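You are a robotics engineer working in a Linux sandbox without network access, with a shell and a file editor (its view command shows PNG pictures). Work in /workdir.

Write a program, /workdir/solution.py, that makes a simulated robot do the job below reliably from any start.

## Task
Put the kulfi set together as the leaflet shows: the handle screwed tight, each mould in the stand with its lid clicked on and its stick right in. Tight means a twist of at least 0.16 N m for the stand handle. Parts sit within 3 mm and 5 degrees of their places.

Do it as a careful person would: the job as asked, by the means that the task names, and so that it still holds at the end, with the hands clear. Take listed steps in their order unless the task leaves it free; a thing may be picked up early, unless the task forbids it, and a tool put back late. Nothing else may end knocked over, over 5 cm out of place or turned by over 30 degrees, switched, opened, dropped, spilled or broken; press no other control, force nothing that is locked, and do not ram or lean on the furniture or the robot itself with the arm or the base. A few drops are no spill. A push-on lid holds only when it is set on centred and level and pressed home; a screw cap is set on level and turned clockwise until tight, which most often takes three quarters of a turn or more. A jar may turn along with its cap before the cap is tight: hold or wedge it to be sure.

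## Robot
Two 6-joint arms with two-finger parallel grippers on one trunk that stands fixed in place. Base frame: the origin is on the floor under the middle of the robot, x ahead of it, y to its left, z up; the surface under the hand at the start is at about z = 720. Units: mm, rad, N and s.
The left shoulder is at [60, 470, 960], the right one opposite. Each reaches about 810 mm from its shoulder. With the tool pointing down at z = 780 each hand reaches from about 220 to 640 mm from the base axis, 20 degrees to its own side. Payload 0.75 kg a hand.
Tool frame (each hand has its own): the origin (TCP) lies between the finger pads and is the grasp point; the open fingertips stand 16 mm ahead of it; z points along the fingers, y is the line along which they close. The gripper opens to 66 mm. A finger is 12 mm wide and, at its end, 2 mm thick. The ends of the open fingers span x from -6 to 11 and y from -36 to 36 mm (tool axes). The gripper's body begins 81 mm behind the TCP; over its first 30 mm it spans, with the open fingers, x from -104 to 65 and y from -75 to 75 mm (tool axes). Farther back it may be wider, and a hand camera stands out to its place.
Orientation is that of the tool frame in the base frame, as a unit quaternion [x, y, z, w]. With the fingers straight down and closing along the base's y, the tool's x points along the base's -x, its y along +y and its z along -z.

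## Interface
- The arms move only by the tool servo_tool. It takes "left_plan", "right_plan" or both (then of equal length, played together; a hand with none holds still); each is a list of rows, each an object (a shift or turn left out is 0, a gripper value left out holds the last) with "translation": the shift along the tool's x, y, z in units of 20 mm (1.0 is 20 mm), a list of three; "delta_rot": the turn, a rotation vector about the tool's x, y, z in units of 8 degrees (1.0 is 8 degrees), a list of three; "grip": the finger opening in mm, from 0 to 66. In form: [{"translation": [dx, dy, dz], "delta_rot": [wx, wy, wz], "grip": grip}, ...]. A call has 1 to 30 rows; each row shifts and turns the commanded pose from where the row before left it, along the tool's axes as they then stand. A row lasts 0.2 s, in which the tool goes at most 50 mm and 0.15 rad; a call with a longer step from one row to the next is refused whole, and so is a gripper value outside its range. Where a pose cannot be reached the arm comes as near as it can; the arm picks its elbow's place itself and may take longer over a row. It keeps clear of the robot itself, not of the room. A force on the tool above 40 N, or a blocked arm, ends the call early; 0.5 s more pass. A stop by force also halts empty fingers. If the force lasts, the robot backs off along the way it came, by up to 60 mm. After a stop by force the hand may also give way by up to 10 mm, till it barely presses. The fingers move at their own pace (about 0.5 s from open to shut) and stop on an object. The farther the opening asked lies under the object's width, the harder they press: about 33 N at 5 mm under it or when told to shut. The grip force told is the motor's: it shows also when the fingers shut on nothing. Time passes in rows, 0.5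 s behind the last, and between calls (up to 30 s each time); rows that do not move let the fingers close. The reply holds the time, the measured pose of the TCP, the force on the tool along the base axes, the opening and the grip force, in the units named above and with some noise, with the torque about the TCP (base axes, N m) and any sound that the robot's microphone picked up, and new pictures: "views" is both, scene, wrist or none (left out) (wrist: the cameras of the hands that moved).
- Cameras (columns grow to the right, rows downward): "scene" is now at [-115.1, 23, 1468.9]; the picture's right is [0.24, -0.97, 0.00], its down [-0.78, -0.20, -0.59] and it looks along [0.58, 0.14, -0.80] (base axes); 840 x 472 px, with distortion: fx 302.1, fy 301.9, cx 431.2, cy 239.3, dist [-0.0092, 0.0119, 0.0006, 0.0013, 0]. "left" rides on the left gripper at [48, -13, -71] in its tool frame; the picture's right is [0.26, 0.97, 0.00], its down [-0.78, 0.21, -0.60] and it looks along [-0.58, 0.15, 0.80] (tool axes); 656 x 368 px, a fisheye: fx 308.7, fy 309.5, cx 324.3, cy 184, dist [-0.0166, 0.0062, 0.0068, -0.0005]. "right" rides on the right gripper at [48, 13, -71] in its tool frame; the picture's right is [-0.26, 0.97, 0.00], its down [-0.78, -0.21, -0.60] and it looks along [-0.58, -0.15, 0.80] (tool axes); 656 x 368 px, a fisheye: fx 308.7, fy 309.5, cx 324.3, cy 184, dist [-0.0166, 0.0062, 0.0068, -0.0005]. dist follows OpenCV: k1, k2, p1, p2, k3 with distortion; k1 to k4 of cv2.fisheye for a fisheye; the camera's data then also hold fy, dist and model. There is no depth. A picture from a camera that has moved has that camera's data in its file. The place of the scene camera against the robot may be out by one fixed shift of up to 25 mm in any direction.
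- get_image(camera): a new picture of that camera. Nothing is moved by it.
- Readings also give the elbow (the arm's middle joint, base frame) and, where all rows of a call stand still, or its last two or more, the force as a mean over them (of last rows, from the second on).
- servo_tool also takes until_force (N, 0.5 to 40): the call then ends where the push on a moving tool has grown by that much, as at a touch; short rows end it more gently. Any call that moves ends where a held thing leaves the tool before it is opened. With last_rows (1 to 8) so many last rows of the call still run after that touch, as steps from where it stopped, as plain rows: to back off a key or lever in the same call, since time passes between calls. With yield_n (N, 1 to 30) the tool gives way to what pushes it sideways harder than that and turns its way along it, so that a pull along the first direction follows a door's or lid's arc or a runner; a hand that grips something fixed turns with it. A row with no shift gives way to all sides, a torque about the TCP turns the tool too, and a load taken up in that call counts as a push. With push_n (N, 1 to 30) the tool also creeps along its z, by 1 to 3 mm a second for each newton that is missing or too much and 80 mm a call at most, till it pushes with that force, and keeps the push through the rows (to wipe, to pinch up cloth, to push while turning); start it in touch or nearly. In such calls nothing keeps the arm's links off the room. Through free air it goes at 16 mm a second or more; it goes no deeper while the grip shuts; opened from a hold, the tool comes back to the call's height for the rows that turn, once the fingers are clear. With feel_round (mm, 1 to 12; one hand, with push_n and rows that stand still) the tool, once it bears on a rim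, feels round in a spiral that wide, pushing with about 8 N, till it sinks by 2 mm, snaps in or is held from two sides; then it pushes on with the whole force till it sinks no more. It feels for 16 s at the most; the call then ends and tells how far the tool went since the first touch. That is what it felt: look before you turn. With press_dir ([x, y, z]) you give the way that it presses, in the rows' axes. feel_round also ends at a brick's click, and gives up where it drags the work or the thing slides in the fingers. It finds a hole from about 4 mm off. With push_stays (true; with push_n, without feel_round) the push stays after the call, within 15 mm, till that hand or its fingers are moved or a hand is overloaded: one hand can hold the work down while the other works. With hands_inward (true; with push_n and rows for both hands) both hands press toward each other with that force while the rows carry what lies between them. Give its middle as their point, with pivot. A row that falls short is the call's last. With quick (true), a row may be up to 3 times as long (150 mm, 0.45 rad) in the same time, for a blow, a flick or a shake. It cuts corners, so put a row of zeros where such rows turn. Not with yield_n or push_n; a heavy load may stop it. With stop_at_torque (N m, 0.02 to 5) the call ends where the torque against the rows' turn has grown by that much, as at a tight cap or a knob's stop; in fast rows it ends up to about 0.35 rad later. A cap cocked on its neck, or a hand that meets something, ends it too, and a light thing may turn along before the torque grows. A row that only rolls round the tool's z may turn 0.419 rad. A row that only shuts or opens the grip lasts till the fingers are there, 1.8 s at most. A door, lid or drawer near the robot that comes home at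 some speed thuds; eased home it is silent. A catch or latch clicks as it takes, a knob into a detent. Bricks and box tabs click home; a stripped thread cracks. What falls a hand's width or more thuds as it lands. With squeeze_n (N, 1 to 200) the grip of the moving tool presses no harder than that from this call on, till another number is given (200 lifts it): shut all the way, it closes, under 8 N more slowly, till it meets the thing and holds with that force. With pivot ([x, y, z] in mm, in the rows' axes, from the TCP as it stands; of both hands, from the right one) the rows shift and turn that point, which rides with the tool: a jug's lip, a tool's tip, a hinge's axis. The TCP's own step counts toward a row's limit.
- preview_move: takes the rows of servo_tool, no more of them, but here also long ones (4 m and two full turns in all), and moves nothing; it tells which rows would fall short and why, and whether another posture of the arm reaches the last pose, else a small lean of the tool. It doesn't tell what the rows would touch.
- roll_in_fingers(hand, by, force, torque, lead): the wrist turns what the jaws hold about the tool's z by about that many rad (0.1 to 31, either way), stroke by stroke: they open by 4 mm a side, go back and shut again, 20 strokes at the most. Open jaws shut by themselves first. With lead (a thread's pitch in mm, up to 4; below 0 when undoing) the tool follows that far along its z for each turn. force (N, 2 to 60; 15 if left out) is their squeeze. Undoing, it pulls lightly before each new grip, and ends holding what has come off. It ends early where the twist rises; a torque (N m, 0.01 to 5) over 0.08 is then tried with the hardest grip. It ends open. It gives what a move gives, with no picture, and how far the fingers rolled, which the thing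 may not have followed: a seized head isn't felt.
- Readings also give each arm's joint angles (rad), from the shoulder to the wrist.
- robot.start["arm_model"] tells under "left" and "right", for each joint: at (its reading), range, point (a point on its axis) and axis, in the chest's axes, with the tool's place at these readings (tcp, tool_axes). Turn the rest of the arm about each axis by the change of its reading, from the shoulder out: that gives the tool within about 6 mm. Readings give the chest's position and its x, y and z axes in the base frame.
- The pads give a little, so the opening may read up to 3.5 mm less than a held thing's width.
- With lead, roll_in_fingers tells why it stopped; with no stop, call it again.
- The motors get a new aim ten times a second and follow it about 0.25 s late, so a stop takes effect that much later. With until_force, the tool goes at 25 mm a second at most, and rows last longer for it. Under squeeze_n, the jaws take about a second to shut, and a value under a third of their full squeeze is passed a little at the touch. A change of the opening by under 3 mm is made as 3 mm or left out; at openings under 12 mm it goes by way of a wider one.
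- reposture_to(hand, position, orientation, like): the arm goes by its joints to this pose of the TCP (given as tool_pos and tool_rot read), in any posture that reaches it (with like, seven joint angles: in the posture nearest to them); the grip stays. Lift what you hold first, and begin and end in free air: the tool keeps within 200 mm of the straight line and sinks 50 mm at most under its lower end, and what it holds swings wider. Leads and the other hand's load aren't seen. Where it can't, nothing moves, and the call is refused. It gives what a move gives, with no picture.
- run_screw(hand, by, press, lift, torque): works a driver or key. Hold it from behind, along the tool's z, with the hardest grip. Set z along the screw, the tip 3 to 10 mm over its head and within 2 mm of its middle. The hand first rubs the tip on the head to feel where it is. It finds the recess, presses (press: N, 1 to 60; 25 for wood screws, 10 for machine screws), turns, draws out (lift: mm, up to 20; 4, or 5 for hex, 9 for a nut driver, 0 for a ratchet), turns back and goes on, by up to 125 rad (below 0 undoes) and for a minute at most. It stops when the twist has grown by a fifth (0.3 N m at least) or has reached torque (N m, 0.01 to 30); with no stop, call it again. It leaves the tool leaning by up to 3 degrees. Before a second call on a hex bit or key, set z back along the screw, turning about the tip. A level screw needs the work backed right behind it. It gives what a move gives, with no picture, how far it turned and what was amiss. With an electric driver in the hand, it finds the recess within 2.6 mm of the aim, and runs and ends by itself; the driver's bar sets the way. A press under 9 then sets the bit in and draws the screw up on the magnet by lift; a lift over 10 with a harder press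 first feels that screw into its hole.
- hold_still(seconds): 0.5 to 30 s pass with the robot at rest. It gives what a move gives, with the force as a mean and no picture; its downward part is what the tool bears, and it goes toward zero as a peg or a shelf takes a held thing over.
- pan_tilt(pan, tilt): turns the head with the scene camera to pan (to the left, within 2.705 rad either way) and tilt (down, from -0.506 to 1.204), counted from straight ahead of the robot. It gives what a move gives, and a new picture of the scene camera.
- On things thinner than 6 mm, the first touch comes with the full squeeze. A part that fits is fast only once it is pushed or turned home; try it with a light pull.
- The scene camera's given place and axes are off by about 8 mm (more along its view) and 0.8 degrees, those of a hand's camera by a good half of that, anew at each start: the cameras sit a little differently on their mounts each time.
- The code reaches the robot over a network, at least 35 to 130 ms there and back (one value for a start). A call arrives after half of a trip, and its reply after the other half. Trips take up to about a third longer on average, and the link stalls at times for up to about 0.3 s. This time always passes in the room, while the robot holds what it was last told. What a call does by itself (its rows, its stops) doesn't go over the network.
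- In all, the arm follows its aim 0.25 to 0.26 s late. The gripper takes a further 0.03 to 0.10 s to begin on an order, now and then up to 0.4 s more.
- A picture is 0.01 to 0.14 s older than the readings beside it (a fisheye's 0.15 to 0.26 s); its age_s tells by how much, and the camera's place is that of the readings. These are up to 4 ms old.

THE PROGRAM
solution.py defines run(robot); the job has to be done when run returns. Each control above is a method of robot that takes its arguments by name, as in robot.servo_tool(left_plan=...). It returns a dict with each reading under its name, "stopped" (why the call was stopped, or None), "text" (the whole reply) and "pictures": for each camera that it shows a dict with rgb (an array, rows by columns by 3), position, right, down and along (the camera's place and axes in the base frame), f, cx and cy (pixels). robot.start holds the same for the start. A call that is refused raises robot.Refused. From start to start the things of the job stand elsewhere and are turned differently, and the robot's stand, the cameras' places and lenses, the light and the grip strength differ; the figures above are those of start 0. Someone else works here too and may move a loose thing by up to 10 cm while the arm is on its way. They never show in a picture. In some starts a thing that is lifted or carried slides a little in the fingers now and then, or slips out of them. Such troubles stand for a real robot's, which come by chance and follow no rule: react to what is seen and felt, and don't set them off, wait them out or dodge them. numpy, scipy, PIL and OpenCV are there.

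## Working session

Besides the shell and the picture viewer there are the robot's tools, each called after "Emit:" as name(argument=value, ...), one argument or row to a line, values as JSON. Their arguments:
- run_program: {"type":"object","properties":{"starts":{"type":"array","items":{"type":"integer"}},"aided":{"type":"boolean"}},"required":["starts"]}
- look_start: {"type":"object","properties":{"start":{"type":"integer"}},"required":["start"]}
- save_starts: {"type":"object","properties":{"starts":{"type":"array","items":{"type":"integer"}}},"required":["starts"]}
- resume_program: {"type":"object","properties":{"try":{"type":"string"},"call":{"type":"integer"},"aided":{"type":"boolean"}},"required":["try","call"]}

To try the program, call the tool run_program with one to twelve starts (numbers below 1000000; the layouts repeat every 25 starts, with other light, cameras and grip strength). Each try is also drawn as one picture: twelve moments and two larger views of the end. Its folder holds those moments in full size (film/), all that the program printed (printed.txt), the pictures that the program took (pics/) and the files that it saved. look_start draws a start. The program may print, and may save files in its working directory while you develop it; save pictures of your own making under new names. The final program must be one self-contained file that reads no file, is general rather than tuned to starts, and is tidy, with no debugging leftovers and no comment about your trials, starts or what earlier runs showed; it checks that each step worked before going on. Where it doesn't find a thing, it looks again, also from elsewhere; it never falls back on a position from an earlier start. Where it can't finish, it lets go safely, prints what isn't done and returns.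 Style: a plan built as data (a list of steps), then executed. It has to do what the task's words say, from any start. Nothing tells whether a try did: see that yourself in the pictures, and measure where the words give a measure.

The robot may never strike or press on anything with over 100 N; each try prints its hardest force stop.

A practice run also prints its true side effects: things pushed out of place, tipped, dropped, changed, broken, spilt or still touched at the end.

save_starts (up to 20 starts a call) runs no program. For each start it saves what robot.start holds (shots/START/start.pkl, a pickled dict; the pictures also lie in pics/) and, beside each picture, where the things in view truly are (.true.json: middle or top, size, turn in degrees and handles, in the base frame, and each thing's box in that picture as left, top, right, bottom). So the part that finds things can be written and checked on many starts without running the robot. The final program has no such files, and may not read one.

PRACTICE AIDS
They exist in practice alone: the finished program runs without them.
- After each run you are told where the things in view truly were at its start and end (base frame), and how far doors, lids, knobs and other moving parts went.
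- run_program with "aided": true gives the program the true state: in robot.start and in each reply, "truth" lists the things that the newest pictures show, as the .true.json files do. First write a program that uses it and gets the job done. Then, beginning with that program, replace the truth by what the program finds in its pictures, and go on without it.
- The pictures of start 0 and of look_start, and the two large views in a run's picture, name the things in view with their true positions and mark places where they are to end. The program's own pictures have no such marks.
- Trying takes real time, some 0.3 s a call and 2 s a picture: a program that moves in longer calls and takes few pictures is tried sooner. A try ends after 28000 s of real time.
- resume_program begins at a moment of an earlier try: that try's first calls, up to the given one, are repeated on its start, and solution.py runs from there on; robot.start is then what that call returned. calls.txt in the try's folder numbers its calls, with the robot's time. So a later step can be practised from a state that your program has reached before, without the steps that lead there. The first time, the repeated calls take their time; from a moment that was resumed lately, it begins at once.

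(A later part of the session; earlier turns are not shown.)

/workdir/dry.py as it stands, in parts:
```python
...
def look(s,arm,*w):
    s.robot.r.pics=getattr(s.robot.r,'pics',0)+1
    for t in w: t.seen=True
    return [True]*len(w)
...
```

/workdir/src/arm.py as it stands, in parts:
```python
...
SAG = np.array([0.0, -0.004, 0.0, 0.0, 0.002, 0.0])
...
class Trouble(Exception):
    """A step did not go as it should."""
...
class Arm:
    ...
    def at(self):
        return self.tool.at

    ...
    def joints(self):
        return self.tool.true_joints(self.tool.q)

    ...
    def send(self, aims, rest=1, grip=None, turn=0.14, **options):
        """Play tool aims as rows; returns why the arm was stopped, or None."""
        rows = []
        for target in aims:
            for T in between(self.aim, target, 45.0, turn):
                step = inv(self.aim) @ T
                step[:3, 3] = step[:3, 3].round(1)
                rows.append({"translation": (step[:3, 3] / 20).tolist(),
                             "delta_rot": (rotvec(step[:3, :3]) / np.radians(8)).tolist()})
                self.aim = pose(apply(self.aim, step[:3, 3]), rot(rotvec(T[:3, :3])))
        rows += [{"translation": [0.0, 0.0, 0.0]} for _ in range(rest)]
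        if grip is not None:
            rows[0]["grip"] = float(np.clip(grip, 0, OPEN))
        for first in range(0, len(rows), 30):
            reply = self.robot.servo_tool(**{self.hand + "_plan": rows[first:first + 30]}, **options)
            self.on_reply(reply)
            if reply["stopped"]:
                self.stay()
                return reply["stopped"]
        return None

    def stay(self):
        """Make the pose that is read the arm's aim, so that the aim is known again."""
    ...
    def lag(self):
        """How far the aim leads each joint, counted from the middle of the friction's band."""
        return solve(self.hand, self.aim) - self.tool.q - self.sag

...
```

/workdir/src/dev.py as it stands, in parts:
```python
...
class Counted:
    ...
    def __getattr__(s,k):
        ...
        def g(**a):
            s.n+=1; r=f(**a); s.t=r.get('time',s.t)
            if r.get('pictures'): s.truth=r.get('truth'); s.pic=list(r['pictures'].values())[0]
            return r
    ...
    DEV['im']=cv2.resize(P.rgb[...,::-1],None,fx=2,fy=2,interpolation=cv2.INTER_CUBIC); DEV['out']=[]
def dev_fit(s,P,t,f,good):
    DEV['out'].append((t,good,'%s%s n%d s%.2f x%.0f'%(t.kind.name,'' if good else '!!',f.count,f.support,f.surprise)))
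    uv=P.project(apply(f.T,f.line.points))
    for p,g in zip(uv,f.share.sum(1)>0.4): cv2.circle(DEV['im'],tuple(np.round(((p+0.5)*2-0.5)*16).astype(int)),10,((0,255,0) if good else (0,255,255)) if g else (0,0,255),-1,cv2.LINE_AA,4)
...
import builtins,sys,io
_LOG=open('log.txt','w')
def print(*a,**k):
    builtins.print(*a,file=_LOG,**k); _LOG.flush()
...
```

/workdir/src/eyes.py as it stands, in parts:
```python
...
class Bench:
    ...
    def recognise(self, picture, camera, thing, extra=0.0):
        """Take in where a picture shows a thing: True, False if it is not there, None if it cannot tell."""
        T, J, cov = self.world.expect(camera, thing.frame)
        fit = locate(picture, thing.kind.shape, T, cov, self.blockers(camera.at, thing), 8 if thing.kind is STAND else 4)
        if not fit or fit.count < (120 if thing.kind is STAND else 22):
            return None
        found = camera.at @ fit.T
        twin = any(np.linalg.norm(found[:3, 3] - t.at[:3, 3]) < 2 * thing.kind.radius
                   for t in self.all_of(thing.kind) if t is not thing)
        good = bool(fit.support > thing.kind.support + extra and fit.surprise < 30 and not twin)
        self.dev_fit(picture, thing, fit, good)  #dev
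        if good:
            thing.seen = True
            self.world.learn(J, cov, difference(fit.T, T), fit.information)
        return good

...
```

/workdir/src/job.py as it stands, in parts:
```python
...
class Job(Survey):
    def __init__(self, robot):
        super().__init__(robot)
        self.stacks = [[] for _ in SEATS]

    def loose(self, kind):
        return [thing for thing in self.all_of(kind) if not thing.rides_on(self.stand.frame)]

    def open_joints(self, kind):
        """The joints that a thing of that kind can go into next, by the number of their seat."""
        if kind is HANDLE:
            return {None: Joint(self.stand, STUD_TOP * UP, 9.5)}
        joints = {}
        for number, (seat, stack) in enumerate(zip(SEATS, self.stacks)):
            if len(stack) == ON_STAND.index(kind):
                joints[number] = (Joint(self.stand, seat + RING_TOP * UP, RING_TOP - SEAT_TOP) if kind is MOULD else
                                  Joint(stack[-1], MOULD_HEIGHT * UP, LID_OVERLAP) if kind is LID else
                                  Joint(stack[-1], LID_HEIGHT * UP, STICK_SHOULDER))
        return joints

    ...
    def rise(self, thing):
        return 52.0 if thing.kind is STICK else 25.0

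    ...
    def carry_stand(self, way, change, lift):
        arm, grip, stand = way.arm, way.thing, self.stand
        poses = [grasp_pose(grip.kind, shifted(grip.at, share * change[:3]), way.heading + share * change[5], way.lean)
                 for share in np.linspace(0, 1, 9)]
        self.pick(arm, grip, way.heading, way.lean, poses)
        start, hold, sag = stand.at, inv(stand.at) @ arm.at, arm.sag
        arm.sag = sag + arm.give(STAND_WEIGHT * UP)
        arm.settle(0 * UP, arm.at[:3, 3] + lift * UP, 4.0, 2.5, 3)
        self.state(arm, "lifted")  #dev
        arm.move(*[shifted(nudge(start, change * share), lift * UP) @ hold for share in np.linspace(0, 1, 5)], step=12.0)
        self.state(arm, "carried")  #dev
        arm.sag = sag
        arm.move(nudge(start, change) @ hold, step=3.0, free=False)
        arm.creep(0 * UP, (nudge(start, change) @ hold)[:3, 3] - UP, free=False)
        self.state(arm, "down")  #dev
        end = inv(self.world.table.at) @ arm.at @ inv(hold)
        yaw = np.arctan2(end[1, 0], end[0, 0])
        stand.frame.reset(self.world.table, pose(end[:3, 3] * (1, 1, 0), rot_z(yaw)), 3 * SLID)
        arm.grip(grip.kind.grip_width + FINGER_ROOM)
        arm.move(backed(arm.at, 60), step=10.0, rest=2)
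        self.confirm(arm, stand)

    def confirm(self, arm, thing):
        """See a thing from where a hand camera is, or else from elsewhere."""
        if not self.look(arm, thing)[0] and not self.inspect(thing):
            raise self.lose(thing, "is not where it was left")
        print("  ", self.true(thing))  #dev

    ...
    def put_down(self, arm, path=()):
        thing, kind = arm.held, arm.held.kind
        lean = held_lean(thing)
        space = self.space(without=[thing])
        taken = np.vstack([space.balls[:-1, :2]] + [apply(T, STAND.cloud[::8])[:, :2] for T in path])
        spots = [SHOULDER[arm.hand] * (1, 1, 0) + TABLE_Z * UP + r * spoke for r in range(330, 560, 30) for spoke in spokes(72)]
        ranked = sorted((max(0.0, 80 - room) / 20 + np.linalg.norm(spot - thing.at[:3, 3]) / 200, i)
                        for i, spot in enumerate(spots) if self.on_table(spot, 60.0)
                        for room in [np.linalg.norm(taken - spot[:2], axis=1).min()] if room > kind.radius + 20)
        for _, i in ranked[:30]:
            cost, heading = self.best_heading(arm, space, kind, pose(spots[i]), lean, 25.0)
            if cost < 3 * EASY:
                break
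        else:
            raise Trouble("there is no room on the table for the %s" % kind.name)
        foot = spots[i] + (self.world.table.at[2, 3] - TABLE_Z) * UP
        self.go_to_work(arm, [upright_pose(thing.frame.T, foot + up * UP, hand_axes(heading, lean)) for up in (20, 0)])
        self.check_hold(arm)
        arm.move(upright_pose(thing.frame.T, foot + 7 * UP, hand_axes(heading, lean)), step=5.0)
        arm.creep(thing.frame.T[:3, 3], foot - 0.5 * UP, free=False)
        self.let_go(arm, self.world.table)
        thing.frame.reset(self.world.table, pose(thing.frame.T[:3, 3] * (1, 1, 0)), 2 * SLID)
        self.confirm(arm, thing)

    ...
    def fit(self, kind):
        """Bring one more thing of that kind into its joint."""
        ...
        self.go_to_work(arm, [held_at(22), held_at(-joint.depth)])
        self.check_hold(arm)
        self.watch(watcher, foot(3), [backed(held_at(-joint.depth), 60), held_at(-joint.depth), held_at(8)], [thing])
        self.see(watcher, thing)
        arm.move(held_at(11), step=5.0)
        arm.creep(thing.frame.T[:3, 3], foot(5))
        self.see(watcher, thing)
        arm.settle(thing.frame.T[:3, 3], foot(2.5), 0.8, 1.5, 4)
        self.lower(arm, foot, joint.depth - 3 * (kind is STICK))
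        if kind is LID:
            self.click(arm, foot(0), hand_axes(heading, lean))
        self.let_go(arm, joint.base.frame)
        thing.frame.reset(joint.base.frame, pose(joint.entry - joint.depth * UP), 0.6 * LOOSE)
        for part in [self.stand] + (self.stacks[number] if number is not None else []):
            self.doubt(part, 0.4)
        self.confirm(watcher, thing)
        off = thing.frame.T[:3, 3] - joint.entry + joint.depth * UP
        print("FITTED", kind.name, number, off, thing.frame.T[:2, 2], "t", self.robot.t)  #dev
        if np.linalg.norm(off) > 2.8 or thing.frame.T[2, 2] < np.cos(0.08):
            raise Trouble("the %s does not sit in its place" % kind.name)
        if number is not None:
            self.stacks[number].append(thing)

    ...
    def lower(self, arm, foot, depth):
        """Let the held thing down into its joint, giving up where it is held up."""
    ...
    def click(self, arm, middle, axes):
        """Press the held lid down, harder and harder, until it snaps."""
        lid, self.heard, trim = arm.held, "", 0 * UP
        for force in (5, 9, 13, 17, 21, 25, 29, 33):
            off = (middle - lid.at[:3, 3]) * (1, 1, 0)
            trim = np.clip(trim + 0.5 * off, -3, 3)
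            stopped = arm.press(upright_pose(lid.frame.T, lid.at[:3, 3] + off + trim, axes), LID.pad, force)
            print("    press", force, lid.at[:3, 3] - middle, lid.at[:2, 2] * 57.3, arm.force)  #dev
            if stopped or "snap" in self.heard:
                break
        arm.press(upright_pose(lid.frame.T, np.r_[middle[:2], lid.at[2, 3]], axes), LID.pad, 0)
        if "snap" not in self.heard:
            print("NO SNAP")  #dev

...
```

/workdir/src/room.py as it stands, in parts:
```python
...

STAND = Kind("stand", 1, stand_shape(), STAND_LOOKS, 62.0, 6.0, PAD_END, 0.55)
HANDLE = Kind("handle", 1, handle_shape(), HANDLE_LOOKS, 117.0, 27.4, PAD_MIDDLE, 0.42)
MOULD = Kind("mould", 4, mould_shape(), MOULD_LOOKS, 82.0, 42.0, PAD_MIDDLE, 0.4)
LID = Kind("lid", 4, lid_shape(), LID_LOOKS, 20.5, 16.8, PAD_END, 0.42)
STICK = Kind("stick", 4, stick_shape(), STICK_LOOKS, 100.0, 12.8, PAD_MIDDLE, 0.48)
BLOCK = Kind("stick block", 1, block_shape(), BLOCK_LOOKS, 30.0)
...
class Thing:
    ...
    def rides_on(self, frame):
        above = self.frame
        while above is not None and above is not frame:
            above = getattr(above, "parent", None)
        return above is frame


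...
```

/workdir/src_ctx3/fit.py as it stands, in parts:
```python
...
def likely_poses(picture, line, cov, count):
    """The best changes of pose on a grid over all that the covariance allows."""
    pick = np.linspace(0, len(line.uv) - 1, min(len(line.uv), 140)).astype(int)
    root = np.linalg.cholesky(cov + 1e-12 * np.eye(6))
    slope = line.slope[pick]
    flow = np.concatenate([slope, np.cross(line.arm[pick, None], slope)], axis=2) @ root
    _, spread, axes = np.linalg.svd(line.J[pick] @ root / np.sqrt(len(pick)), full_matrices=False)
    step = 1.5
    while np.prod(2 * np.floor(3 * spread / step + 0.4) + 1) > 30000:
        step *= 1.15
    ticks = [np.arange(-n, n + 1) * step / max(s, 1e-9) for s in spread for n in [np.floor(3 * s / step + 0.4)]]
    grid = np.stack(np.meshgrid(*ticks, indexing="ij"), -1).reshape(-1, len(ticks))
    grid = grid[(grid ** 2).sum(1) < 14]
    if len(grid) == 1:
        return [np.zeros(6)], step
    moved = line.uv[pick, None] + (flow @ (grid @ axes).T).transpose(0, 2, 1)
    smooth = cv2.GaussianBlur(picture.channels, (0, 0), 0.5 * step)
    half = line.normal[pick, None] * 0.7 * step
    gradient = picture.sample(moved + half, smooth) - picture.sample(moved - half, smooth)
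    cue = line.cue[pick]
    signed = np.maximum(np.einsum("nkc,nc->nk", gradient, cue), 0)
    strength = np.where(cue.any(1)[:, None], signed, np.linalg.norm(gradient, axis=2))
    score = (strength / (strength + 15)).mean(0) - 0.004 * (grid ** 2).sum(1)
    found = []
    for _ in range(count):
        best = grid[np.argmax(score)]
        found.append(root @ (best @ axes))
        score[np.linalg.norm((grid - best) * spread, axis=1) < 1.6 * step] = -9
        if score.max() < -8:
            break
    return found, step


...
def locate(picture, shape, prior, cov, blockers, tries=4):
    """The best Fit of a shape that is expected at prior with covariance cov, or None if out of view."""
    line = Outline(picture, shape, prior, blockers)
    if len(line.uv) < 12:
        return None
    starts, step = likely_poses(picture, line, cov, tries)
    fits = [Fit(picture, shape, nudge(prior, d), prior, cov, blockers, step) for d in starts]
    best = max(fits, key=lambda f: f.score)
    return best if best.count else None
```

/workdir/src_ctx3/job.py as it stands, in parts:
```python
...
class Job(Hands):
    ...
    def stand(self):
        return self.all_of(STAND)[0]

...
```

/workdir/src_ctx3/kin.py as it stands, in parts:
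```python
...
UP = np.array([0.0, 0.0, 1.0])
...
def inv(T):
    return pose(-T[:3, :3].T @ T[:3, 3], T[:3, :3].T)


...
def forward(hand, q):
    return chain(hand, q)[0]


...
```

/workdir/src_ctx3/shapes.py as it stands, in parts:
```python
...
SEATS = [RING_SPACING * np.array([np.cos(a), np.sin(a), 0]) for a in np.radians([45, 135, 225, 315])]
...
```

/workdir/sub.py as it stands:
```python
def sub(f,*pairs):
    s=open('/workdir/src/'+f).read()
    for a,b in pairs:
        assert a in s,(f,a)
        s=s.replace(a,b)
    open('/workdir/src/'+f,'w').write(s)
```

```bash
cd /workdir && du -sh runs/022_start32/* | sort -h | tail -4; ls runs/022_start32/pics | wc -l; ls runs/022_start32/pics | head -20; head -20 runs/022_start32/calls.txt; cat src/shapes.py src/spot.py
```

```text
20M	runs/022_start32/s15_499.ck
20M	runs/022_start32/s16_551.ck
20M	runs/022_start32/s17_582.ck
43M	runs/022_start32/pics
288
000_left.json
000_left.png
000_right.json
000_right.png
000_scene.json
000_scene.png
007_scene.json
007_scene.png
008_scene.json
008_scene.png
011_right.json
011_right.png
012_right.json
012_right.png
014_right.json
014_right.png
017_right.json
017_right.png
020_left.json
020_left.png
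1 0.8 s reposture_to
2 1.7 s reposture_to
3 4.9 s servo_tool
4 10.2 s servo_tool
5 11.8 s servo_tool
6 13.0 s pan_tilt
7 13.2 s get_image
8 20.6 s servo_tool
9 20.8 s get_image
10 21.5 s get_image
11 24.6 s servo_tool
12 24.7 s get_image
13 29.2 s servo_tool
14 29.3 s get_image
15 34.5 s servo_tool
16 34.6 s get_image
17 38.4 s servo_tool
18 38.5 s get_image
19 41.8 s servo_tool
20 41.9 s get_image
from fit import *  #dev
# ---------------------------------------------------------------- the things and the hand, in mm

PLATE, PLATE_TOP = 73.2, 6.1
RING_SPACING, RING_RADIUS, RING_TOP = 60.0, 23.7, 53.8
SEAT_TOP, HUB_TOP, STUD_TOP = 8.0, 53.6, 68.0
SEATS = [RING_SPACING * np.array([np.cos(a), np.sin(a), 0]) for a in np.radians([45, 135, 225, 315])]


def stand_shape():
    s = Shape()
    corners = [unit(seat) * PLATE * np.sqrt(2) for seat in SEATS]
    for i, seat in enumerate(SEATS):
        a, b, at = corners[i], corners[i - 1], seat[:2]
        s.line(a + PLATE_TOP * UP, b + PLATE_TOP * UP, count=36)
        for r, z in ((RING_RADIUS, RING_TOP), (RING_RADIUS, 48.3), (19.5, RING_TOP), (18.15, 48.3)):
            s.circle(r, z, at=at, count=40)
        s.cone(RING_RADIUS, 48.3, RING_RADIUS, RING_TOP, at=at, bore=19.5)
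        s.circle(16.0, 9.0, at=at, count=20)
        s.circle(13.0, 9.0, at=at, count=20)
        s.cone(16.0, PLATE_TOP, 16.0, 9.0, at=at, bore=13.0)
        out = unit(seat)
        sides = [k * 3.85 * np.cross(UP, out) + z * UP for k in (1, -1) for z in (49.6, 52.0)]
        for side in sides:
            s.line(12 * out + side, 36 * out + side, count=5)
        s.hull([r * out + side for r in (0, 37) for side in sides])
    s.hull(corners + [c + PLATE_TOP * UP for c in corners])
    s.cone(11.0, PLATE_TOP, 11.0, HUB_TOP, ANY, count=8)
    s.circle(11.0, HUB_TOP, count=20)
    s.cone(3.0, HUB_TOP, 3.0, STUD_TOP, ANY, count=4)
    s.circle(3.0, STUD_TOP, count=12)
    return s


def finger_points(points, width, side):
    return (np.array(points, float) + (0, width / 2, 0)) * (1, side, 1)


def finger_edges(width):
    """The ridges of both fingers that a hand camera sees against the room, in tool axes."""
    s = Shape()
    for side in (1, -1):
        far_tip, far, tip, outer_tip, outer, inner, back = corners = finger_points(
            [(-3.5, 0.2, 17), (-25.3, 6.2, -45), (6.6, 0.2, 17), (6.6, 1.9, 17), (16.8, 23.2, -33),
             (16.3, 3.3, -33), (-25.3, 25, -45)], width, side)
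        s.line(far_tip, far, LIGHTER, (-1, -side, 0), 24)
        s.line(outer_tip, outer, LIGHTER, (1, side, 1), 24)
        s.line(far_tip, tip, LIGHTER, (0, -side, 1), 8)
        s.line(tip, outer_tip, LIGHTER, (0, 0, 1), 2)
        s.hull(corners)
    return s


@lru_cache(maxsize=None)
def finger_solids(width):
    s = Shape()
    for side in (1, -1):
        s.hull(finger_points([(-3.5, 0, 17), (6.6, 0, 17), (-3.5, 2, 17), (6.6, 2, 17), (-25, 6, -45),
                              (-25, 28, -45), (18, 25, -38), (17, 3.5, -38)], width, side))
        s.hull(finger_points([(x, y, z) for x, z, out in ((18, -37, 25), (25, -44, 27), (27, -55, 29), (20, -80, 42),
                                                          (-28, -80, 42), (-22, -37, 25)) for y in (4, out)],
                             width, side))
    return s


GRIPPER_BOXES = (((-32, 32), (-75, 75), (-140, -81)), ((-106, -30), (-27, 27), (-150, -81)),
                 ((30, 68), (-35, 35), (-110, -60)), ((-35, 35), (-40, 40), (-235, -140)))


def box(xs, ys, zs):
    return np.array([(x, y, z) for x in xs for y in ys for z in zs], float)


def gripper_body():
    s = Shape()
    for spans in GRIPPER_BOXES:
        s.hull(box(*spans))
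    return s
from world import *  #dev
# ---------------------------------------------------------------- spotting things on the table by colour

WOOD, GREY, DARK, PALE, ORANGE, GREEN, BEECH, GLINT = range(8)


def ramp(value, low, high):
    return np.clip((value - low) / (high - low), 0, 1)


def ring(r, z, count=10):
    return r * spokes(count) + z * UP


def column(*heights):
    return np.outer(heights, UP)


def frame_of(x, y, z):
    corners = np.array([(x, y, z), (-x, y, z), (-x, -y, z), (x, -y, z)], float)
    return np.vstack([np.linspace(a, b, 2 + int(np.linalg.norm(b - a) / 35))[1:]
                      for a, b in zip(corners, np.roll(corners, 1, 0))])


def table_grid(xs, ys, pitch):
    return box(np.arange(*xs, pitch), np.arange(*ys, pitch), [TABLE_Z])


# How a thing looks when it rests on a spot of the table: its pose there, the turns to try, and marks,
# each of them some points, a colour and whether they show it.
Look = namedtuple("Look", "rest turns marks")

STAND_LOOKS = [Look(pose(), range(0, 90, 5), [
    (column(6), PALE, 1), (ring(125, 0, 4), PALE, 0), (frame_of(66, 66, 6), GREY, 1), (frame_of(60, 60, 6), PALE, 1),
    (frame_of(82, 82, 3), GREY, 0)])]
HANDLE_LOOKS = [Look(pose(), [0], [
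    (column(118), DARK, 1), (ring(7, 118), DARK, 1), (ring(24, 118), DARK, 0), (column(8, 13, 18), GREY, 1),
    (column(8, 13), DARK, 0), (ring(25, 5), WOOD, 1)])]
MOULD_LOOKS = [Look(pose(), [0], [
    (column(89), GREY, 1), (ring(10, 89), DARK, 1), (ring(15, 89), GREY, 1), (ring(20.7, 89, 16), GLINT, 1),
    (ring(16, 89), PALE, 0), (ring(31, 89), DARK, 0)])]
LID_LOOKS = [Look(pose(), [0], [
    (ring(18, 14, 3), ORANGE, 1), (ring(21, 12), ORANGE, 1), (ring(34, 7), ORANGE, 0), (ring(38, 3), WOOD, 1)])]
STICK_LOOKS = [Look(pose(8 * UP), [0], [
    (column(95), GREEN, 1), (column(80, 90, 100, 110), GREEN, 1), (column(48, 56, 64, 72), GREEN, 1),
    (column(132), GREEN, 0), (column(25), GREEN, 0), (ring(18, 40), WOOD, 1)])]
BLOCK_LOOKS = [Look(pose(), range(0, 180, 6), [
    (ring(22, 40, 3), BEECH, 1), (frame_of(94, 24, 40), BEECH, 1), (frame_of(94, 24, 4), BEECH, 1),
    (frame_of(116, 58, 20), BEECH, 0)])]
ALONG_LEAFLET = np.linspace(-200, 200, 21)
LEAFLET_LOOKS = [Look(pose(), range(-60, 61, 3), [
    (box([8], [0], [12]), PALE, 1), (box([-10], [-100, 0, 100], [0]), WOOD, 1), (box([5], ALONG_LEAFLET, [8]), PALE, 1),
    (box([-8], ALONG_LEAFLET, [0]), WOOD, 1), (box([100], ALONG_LEAFLET, [150]), PALE, 1),
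    (box([13], [-225, 225], [20]), PALE, 0)])]


class Overview:
    """A picture's colours, told by how they differ from the table's wood, and the camera that took it."""

    def __init__(self, picture, camera, table):
        self.picture, self.camera = picture, camera
        log = np.log(cv2.GaussianBlur(picture.rgb.astype(np.float32), (0, 0), 0.6) + 8)
        uv = self.pixels(table)
        samples = picture.sample(uv[picture.shows(uv)][::7], log)
        warm = samples[:, 0] - samples[:, 2]
        log -= np.median(samples[warm > np.percentile(warm, 85) - 0.25], axis=0)
        light, warmth, green = log.mean(2), log[..., 0] - log[..., 2], log @ np.float32([-0.45, 1, -0.55])
        grey, orange = ramp(-warmth, 0.12, 0.4), ramp(warmth, 0.2, 0.55)
        leafy = ramp(green, 0.1, 0.26) * ramp(-warmth, -0.25, -0.1)
        wood = (1 - grey) * (1 - orange) * (1 - leafy)
        self.maps = [wood, grey, ramp(-light, 0.1, 0.35) * ramp(-warmth, 0.05, 0.25), grey * ramp(light, 0, 0.25), orange,
                     leafy, ramp(cv2.GaussianBlur(green, (0, 0), 1.2), 0.015, 0.06) * (1 - orange),
                     ramp(cv2.dilate(light - cv2.GaussianBlur(light, (0, 0), 2.0), np.ones((3, 3))), 0.04, 0.11)]

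    def pixels(self, points):
        return self.picture.project(apply(inv(self.camera.at), points))

    def colour(self, points, colour):
        uv = self.pixels(points)
        return map_coordinates(self.maps[colour], [uv[..., 1], uv[..., 0]], order=1, cval=0.3)

    def table_top(self):
        """The half planes, in pixels, that bound the largest stretch of wood."""
        wood = cv2.morphologyEx(np.uint8(self.maps[WOOD] > 0.7), cv2.MORPH_OPEN, np.ones((7, 7)))
        _, labels, stats, _ = cv2.connectedComponentsWithStats(wood)
        return ConvexHull(np.argwhere(labels == 1 + np.argmax(stats[1:, cv2.CC_STAT_AREA]))[:, ::-1]).equations

    def spot(self, look, places, count=8):
        """The poses on these places at which a look fits best, each with a score up to 1."""
        found = []
        for turn in np.radians(look.turns):
            left, score = places, np.ones(len(places))
            for points, colour, shown in look.marks:
                share = self.colour(left[:, None] + points @ rot_z(turn).T, colour).mean(1)
                score *= ramp(share if shown else 1 - share, 0.2, 0.95)
                left, score = left[score > 0.08], score[score > 0.08]
            found.append(np.column_stack([score, left, np.full(len(left), turn)]))
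        found, best = np.vstack(found), []
        while len(found) and len(best) < count:
            top = found[np.argmax(found[:, 0])]
            distance = np.linalg.norm(found[:, 1:4] - top[1:4], axis=1)
            like = found[(distance < 20) & (found[:, 0] > 0.93 * top[0]) & (np.abs(found[:, 4] - top[4]) < 0.3)].mean(0)
            best.append((top[0], pose(like[1:4], rot_z(like[4])) @ look.rest))
            found = found[distance > 32]
        return best
```

```bash
cd /workdir
cat > clean.sh <<'E'
#!/bin/bash
# drop checkpoints of tries that had no trouble
cd /workdir/runs; for d in 02[2-9]_* 0[3-9]*_* 1*_*; do [ -f $d/log.txt ] && ! grep -q TROUBLE $d/log.txt && rm -f $d/*.ck; done; df -h /workdir | tail -1
E
chmod +x clean.sh
python3 - <<'E'
from sub import sub
sub('src/fit.py',
("        return [np.zeros(6)], step\n","        return [np.zeros(6)], step, 1\n"),
("    return found, step\n","    return found, step, len(grid)\n"),
('"""The best changes of pose on a grid over all that the covariance allows."""','"""The best changes of pose on a grid over all that the covariance allows; also its pitch and size."""'),
("    starts, step = likely_poses","    starts, step, tried = likely_poses"),
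("""    best = max(fits, key=lambda f: f.score)
    return best if best.count else None""",
"""    best = max(fits, key=lambda f: f.score)
    if not best.count:
        return None
    best.luck = 0.45 * np.sqrt(np.log(tried) / best.count)
    return best"""))
sub('src/eyes.py',
("fit.support > thing.kind.support + extra and","fit.support - fit.luck > thing.kind.support + extra and"),
("        self.dev_fit(picture, thing, fit, good)  #dev","        self.dev_fit(picture, thing, fit, good, T, cov, camera)  #dev"))
sub('src/room.py',("PAD_END, 0.55)","PAD_END, 0.38)"),("PAD_MIDDLE, 0.42)","PAD_MIDDLE, 0.36)"),("PAD_MIDDLE, 0.4)","PAD_MIDDLE, 0.32)"),("PAD_END, 0.42)","PAD_END, 0.38)"),("PAD_MIDDLE, 0.48)","PAD_MIDDLE, 0.42)"))
sub('src/arm.py',("""            self.stay()
            raise Trouble("the %s arm fell short" % self.hand)""","""            print("  short", forward(self.hand, joints[-1])[:3, 3], self.at[:3, 3], self.lag(), self.sag)  #dev
            self.sag = SAG.copy()
            self.stay()
            raise Trouble("the %s arm fell short" % self.hand)"""))
sub('src/job.py',
("self.stacks = [[] for _ in SEATS]","self.stacks = {number: [] for number in [None, *range(len(SEATS))]}"),
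("if not thing.rides_on(self.stand.frame)]\n\n    def open","if not any(thing in stack for stack in self.stacks.values())]\n\n    def open"),
("""        for number, (seat, stack) in enumerate(zip(SEATS, self.stacks)):
""","""        for number, seat in enumerate(SEATS):
            stack = self.stacks[number]
"""),
("""        return 52.0 if thing.kind is STICK else 25.0""","""        if thing.rides_on(self.stand.frame):
            return {MOULD: 55.0, STICK: 85.0}.get(thing.kind, 25.0)
        return 52.0 if thing.kind is STICK else 25.0"""),
("""        self.lower(arm, foot, joint.depth - 3""","""        self.heard = ""
        self.lower(arm, foot, joint.depth - 3"""),
("lid, self.heard, trim = arm.held, \"\", 0 * UP","lid, trim = arm.held, 0 * UP"),
("[self.stand] + (self.stacks[number] if number is not None else []):","[self.stand] + self.stacks[number]:"),
("""        self.confirm(watcher, thing)
        off""","""        self.confirm(thing, arm, watcher)
        off"""),
("""        if number is not None:
            self.stacks[number].append(thing)""","""        self.stacks[number].append(thing)"""),
("self.confirm(arm, stand)","self.confirm(stand, arm)"),("self.confirm(arm, thing)","self.confirm(thing, arm)"),
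("""    def confirm(self, arm, thing):
        \"\"\"See a thing from where a hand camera is, or else from elsewhere.\"\"\"
        if not self.look(arm, thing)[0] and""","""    def confirm(self, thing, *arms):
        \"\"\"See a thing from where these hand cameras are, or else from elsewhere.\"\"\"
        if not any([self.look(arm, thing)[0] for arm in arms]) and"""),
)
sub('src/dev.py',
("def dev_fit(s,P,t,f,good):\n","""def dev_fit(s,P,t,f,good,T,cov,camera):
    back=inv(camera.at)
    bl=[(('finger',round(a.width)),back@a.at,1.0) for a in s.arms]+[('body',back@a.at,1.0) for a in s.arms if a.camera is not camera]+[(o.kind.name,back@o.at,0.3) for o in s.things if o is not t]
    pickle.dump(dict(n=s.robot.n,hand=camera.parent.hand,kind=t.kind.name,id=s.inventory.index(t),T=T,cov=cov,bl=[(a,b.astype(np.float32),c) for a,b,c in bl],fit=f.T,good=good,held=isinstance(t.frame.parent,Tool),on=t.rides_on(s.stand.frame),cam=camera.at,seen=t.seen,sup=f.support,count=f.count,luck=f.luck,sur=f.surprise),_DUMP); _DUMP.flush()
"""),
("'%s%s n%d s%.2f x%.0f'%(t.kind.name,'' if good else '!!',f.count,f.support,f.surprise)","'%s%s n%d s%.2f-%.2f x%.0f'%(t.kind.name,'' if good else '!!',f.count,f.support,f.luck,f.surprise)"),
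("_LOG=open('log.txt','w')","_LOG=open('log.txt','w'); _DUMP=open('fits.pkl','wb')"),
("if r.get('pictures'): s.truth=r.get('truth');","if r.get('pictures'): s.truth=r.get('truth'); pickle.dump(dict(n=s.n,truth=s.truth),_DUMP);"))
E
./mk.sh dev && python3 dry.py 2 3
```

```text
== 2 cpu 25 robot 748 pics 150
STAND [489. -39.] [-72.5  125.57  -0.79] 10.0 ['mould'] | handle L 24 0.1 0.0 | mould R 24 0.1 0.2 | mould L 24 0.3 0.3 | mould L 24 0.7 0.6 | STAND [416.53  86.57] [0.   0.   1.83] 10.0 [] | mould L 24 0.7 0.3 | mould L 24 0.8 0.4 | mould L 24 0.8 0.4 | lid L 24 0.2 0.2 | lid R 12 0.2 0.6 | lid R 35 1.3 1.0 | STAND [416.69  86.42] [-55.   -95.26  -2.36] 10.0 [] | lid R 0 0.0 0.1 | lid R 12 0.7 0.0 | stick R 0 0.1 0.0 | stick R 12 0.1 0.0 | stick R 35 1.2 2.1 | STAND [361.39  -9.2 ] [-12.5  -21.65   2.62] 10.0 [] | stick R 0 0.1 0.0 | stick R 0 0.0 0.1
== 3 cpu 22 robot 777 pics 148
STAND [488. -33.] [-110.    0.    0.] 10.0 [] | handle L 65 4.0 3.4 | STAND [378.18 -32.85] [ 0. 50.  0.] 10.0 [] | handle L 65 4.0 3.4 | mould L 24 0.2 0.2 | mould L 24 0.2 0.3 | mould L 24 0.4 1.5 | STAND [378.08  17.15] [ 6.47 24.15  2.62] 10.0 [] | mould L 24 0.4 0.2 | mould L 24 0.5 0.3 | lid R 12 0.1 0.0 | lid R 12 0.1 0.9 | lid L 12 1.0 0.1 | lid R 35 1.3 0.9 | STAND [384.85  41.27] [-12.94 -48.3   -1.31] 10.0 [] | lid R 0 0.0 0.0 | stick R 12 0.1 0.0 | stick R 24 0.1 0.1 | stick R 35 0.7 1.1 | STAND [371.31  -7.17] [-12.5  -21.65  -2.62] 10.0 [] | stick R 24 0.2 0.0 | stick R 24 0.1 0.1Traceback (most recent call last):
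  File "<stdin>", line 2, in <module>
  File "/workdir/sub.py", line 2, in sub
    s=open('/workdir/src/'+f).read()
      ~~~~^^^^^^^^^^^^^^^^^^^
FileNotFoundError: [Errno 2] No such file or directory: '/workdir/src/src/fit.py'
```

```bash
cd /workdir && cat sub.py; python3 - <<'E'
from sub import sub
sub('fit.py',
("        return [np.zeros(6)], step\n","        return [np.zeros(6)], step, 1\n"),
("    return found, step\n","    return found, step, len(grid)\n"),
('"""The best changes of pose on a grid over all that the covariance allows."""','"""The best changes of pose on a grid over all that the covariance allows; also its pitch and size."""'),
("    starts, step = likely_poses","    starts, step, tried = likely_poses"),
("""    best = max(fits, key=lambda f: f.score)
    return best if best.count else None""",
"""    best = max(fits, key=lambda f: f.score)
    if not best.count:
        return None
    best.luck = 0.45 * np.sqrt(np.log(tried) / best.count)
    return best"""))
sub('eyes.py',
("fit.support > thing.kind.support + extra and","fit.support - fit.luck > thing.kind.support + extra and"),
("        self.dev_fit(picture, thing, fit, good)  #dev","        self.dev_fit(picture, thing, fit, good, T, cov, camera)  #dev"))
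sub('room.py',("PAD_END, 0.55)","PAD_END, 0.38)"),("PAD_MIDDLE, 0.42)","PAD_MIDDLE, 0.36)"),("PAD_MIDDLE, 0.4)","PAD_MIDDLE, 0.32)"),("PAD_END, 0.42)","PAD_END, 0.38)"),("PAD_MIDDLE, 0.48)","PAD_MIDDLE, 0.42)"))
sub('arm.py',("""            self.stay()
            raise Trouble("the %s arm fell short" % self.hand)""","""            print("  short", forward(self.hand, joints[-1])[:3, 3], self.at[:3, 3], self.lag(), self.sag)  #dev
            self.sag = SAG.copy()
            self.stay()
            raise Trouble("the %s arm fell short" % self.hand)"""))
sub('job.py',
("self.stacks = [[] for _ in SEATS]","self.stacks = {number: [] for number in [None, *range(len(SEATS))]}"),
("if not thing.rides_on(self.stand.frame)]\n\n    def open","if not any(thing in stack for stack in self.stacks.values())]\n\n    def open"),
("""        for number, (seat, stack) in enumerate(zip(SEATS, self.stacks)):
""","""        for number, seat in enumerate(SEATS):
            stack = self.stacks[number]
"""),
("""        return 52.0 if thing.kind is STICK else 25.0""","""        if thing.rides_on(self.stand.frame):
            return {MOULD: 55.0, STICK: 85.0}.get(thing.kind, 25.0)
        return 52.0 if thing.kind is STICK else 25.0"""),
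("""        self.lower(arm, foot, joint.depth - 3""","""        self.heard = ""
        self.lower(arm, foot, joint.depth - 3"""),
("lid, self.heard, trim = arm.held, \"\", 0 * UP","lid, trim = arm.held, 0 * UP"),
("[self.stand] + (self.stacks[number] if number is not None else []):","[self.stand] + self.stacks[number]:"),
("""        self.confirm(watcher, thing)
        off""","""        self.confirm(thing, arm, watcher)
        off"""),
("""        if number is not None:
            self.stacks[number].append(thing)""","""        self.stacks[number].append(thing)"""),
("self.confirm(arm, stand)","self.confirm(stand, arm)"),("self.confirm(arm, thing)","self.confirm(thing, arm)"),
("""    def confirm(self, arm, thing):
        \"\"\"See a thing from where a hand camera is, or else from elsewhere.\"\"\"
        if not self.look(arm, thing)[0] and""","""    def confirm(self, thing, *arms):
        \"\"\"See a thing from where these hand cameras are, or else from elsewhere.\"\"\"
        if not any([self.look(arm, thing)[0] for arm in arms]) and"""),
)
sub('dev.py',
("def dev_fit(s,P,t,f,good):\n","""def dev_fit(s,P,t,f,good,T,cov,camera):
    back=inv(camera.at)
    bl=[(('finger',round(a.width)),back@a.at,1.0) for a in s.arms]+[('body',back@a.at,1.0) for a in s.arms if a.camera is not camera]+[(o.kind.name,back@o.at,0.3) for o in s.things if o is not t]
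    pickle.dump(dict(n=s.robot.n,hand=camera.parent.hand,kind=t.kind.name,id=s.inventory.index(t),T=T,cov=cov,bl=[(a,b.astype(np.float32),c) for a,b,c in bl],fit=f.T,good=good,held=isinstance(t.frame.parent,Tool),on=t.rides_on(s.stand.frame),cam=camera.at,seen=t.seen,sup=f.support,count=f.count,luck=f.luck,sur=f.surprise),_DUMP); _DUMP.flush()
"""),
("'%s%s n%d s%.2f x%.0f'%(t.kind.name,'' if good else '!!',f.count,f.support,f.surprise)","'%s%s n%d s%.2f-%.2f x%.0f'%(t.kind.name,'' if good else '!!',f.count,f.support,f.luck,f.surprise)"),
("_LOG=open('log.txt','w')","_LOG=open('log.txt','w'); _DUMP=open('fits.pkl','wb')"),
("if r.get('pictures'): s.truth=r.get('truth');","if r.get('pictures'): s.truth=r.get('truth'); pickle.dump(dict(n=s.n,truth=s.truth),_DUMP);"))
E
./mk.sh dev && python3 dry.py 3 | cut -c1-300
```

```text
def sub(f,*pairs):
    s=open('/workdir/src/'+f).read()
    for a,b in pairs:
        assert a in s,(f,a)
        s=s.replace(a,b)
    open('/workdir/src/'+f,'w').write(s)
== 3 cpu 23 robot 777 pics 161
STAND [488. -33.] [-110.    0.    0.] 10.0 [] | handle L 65 4.0 3.4 | STAND [378.18 -32.85] [ 0. 50.  0.] 10.0 [] | handle L 65 4.0 3.4 | mould L 24 0.2 0.2 | mould L 24 0.2 0.3 | mould L 24 0.4 1.5 | STAND [378.08  17.15] [ 6.47 24.15  2.62] 10.0 [] | mould L 24 0.4 0.2 | mould L 24 0.5 0.3 | lid R
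```

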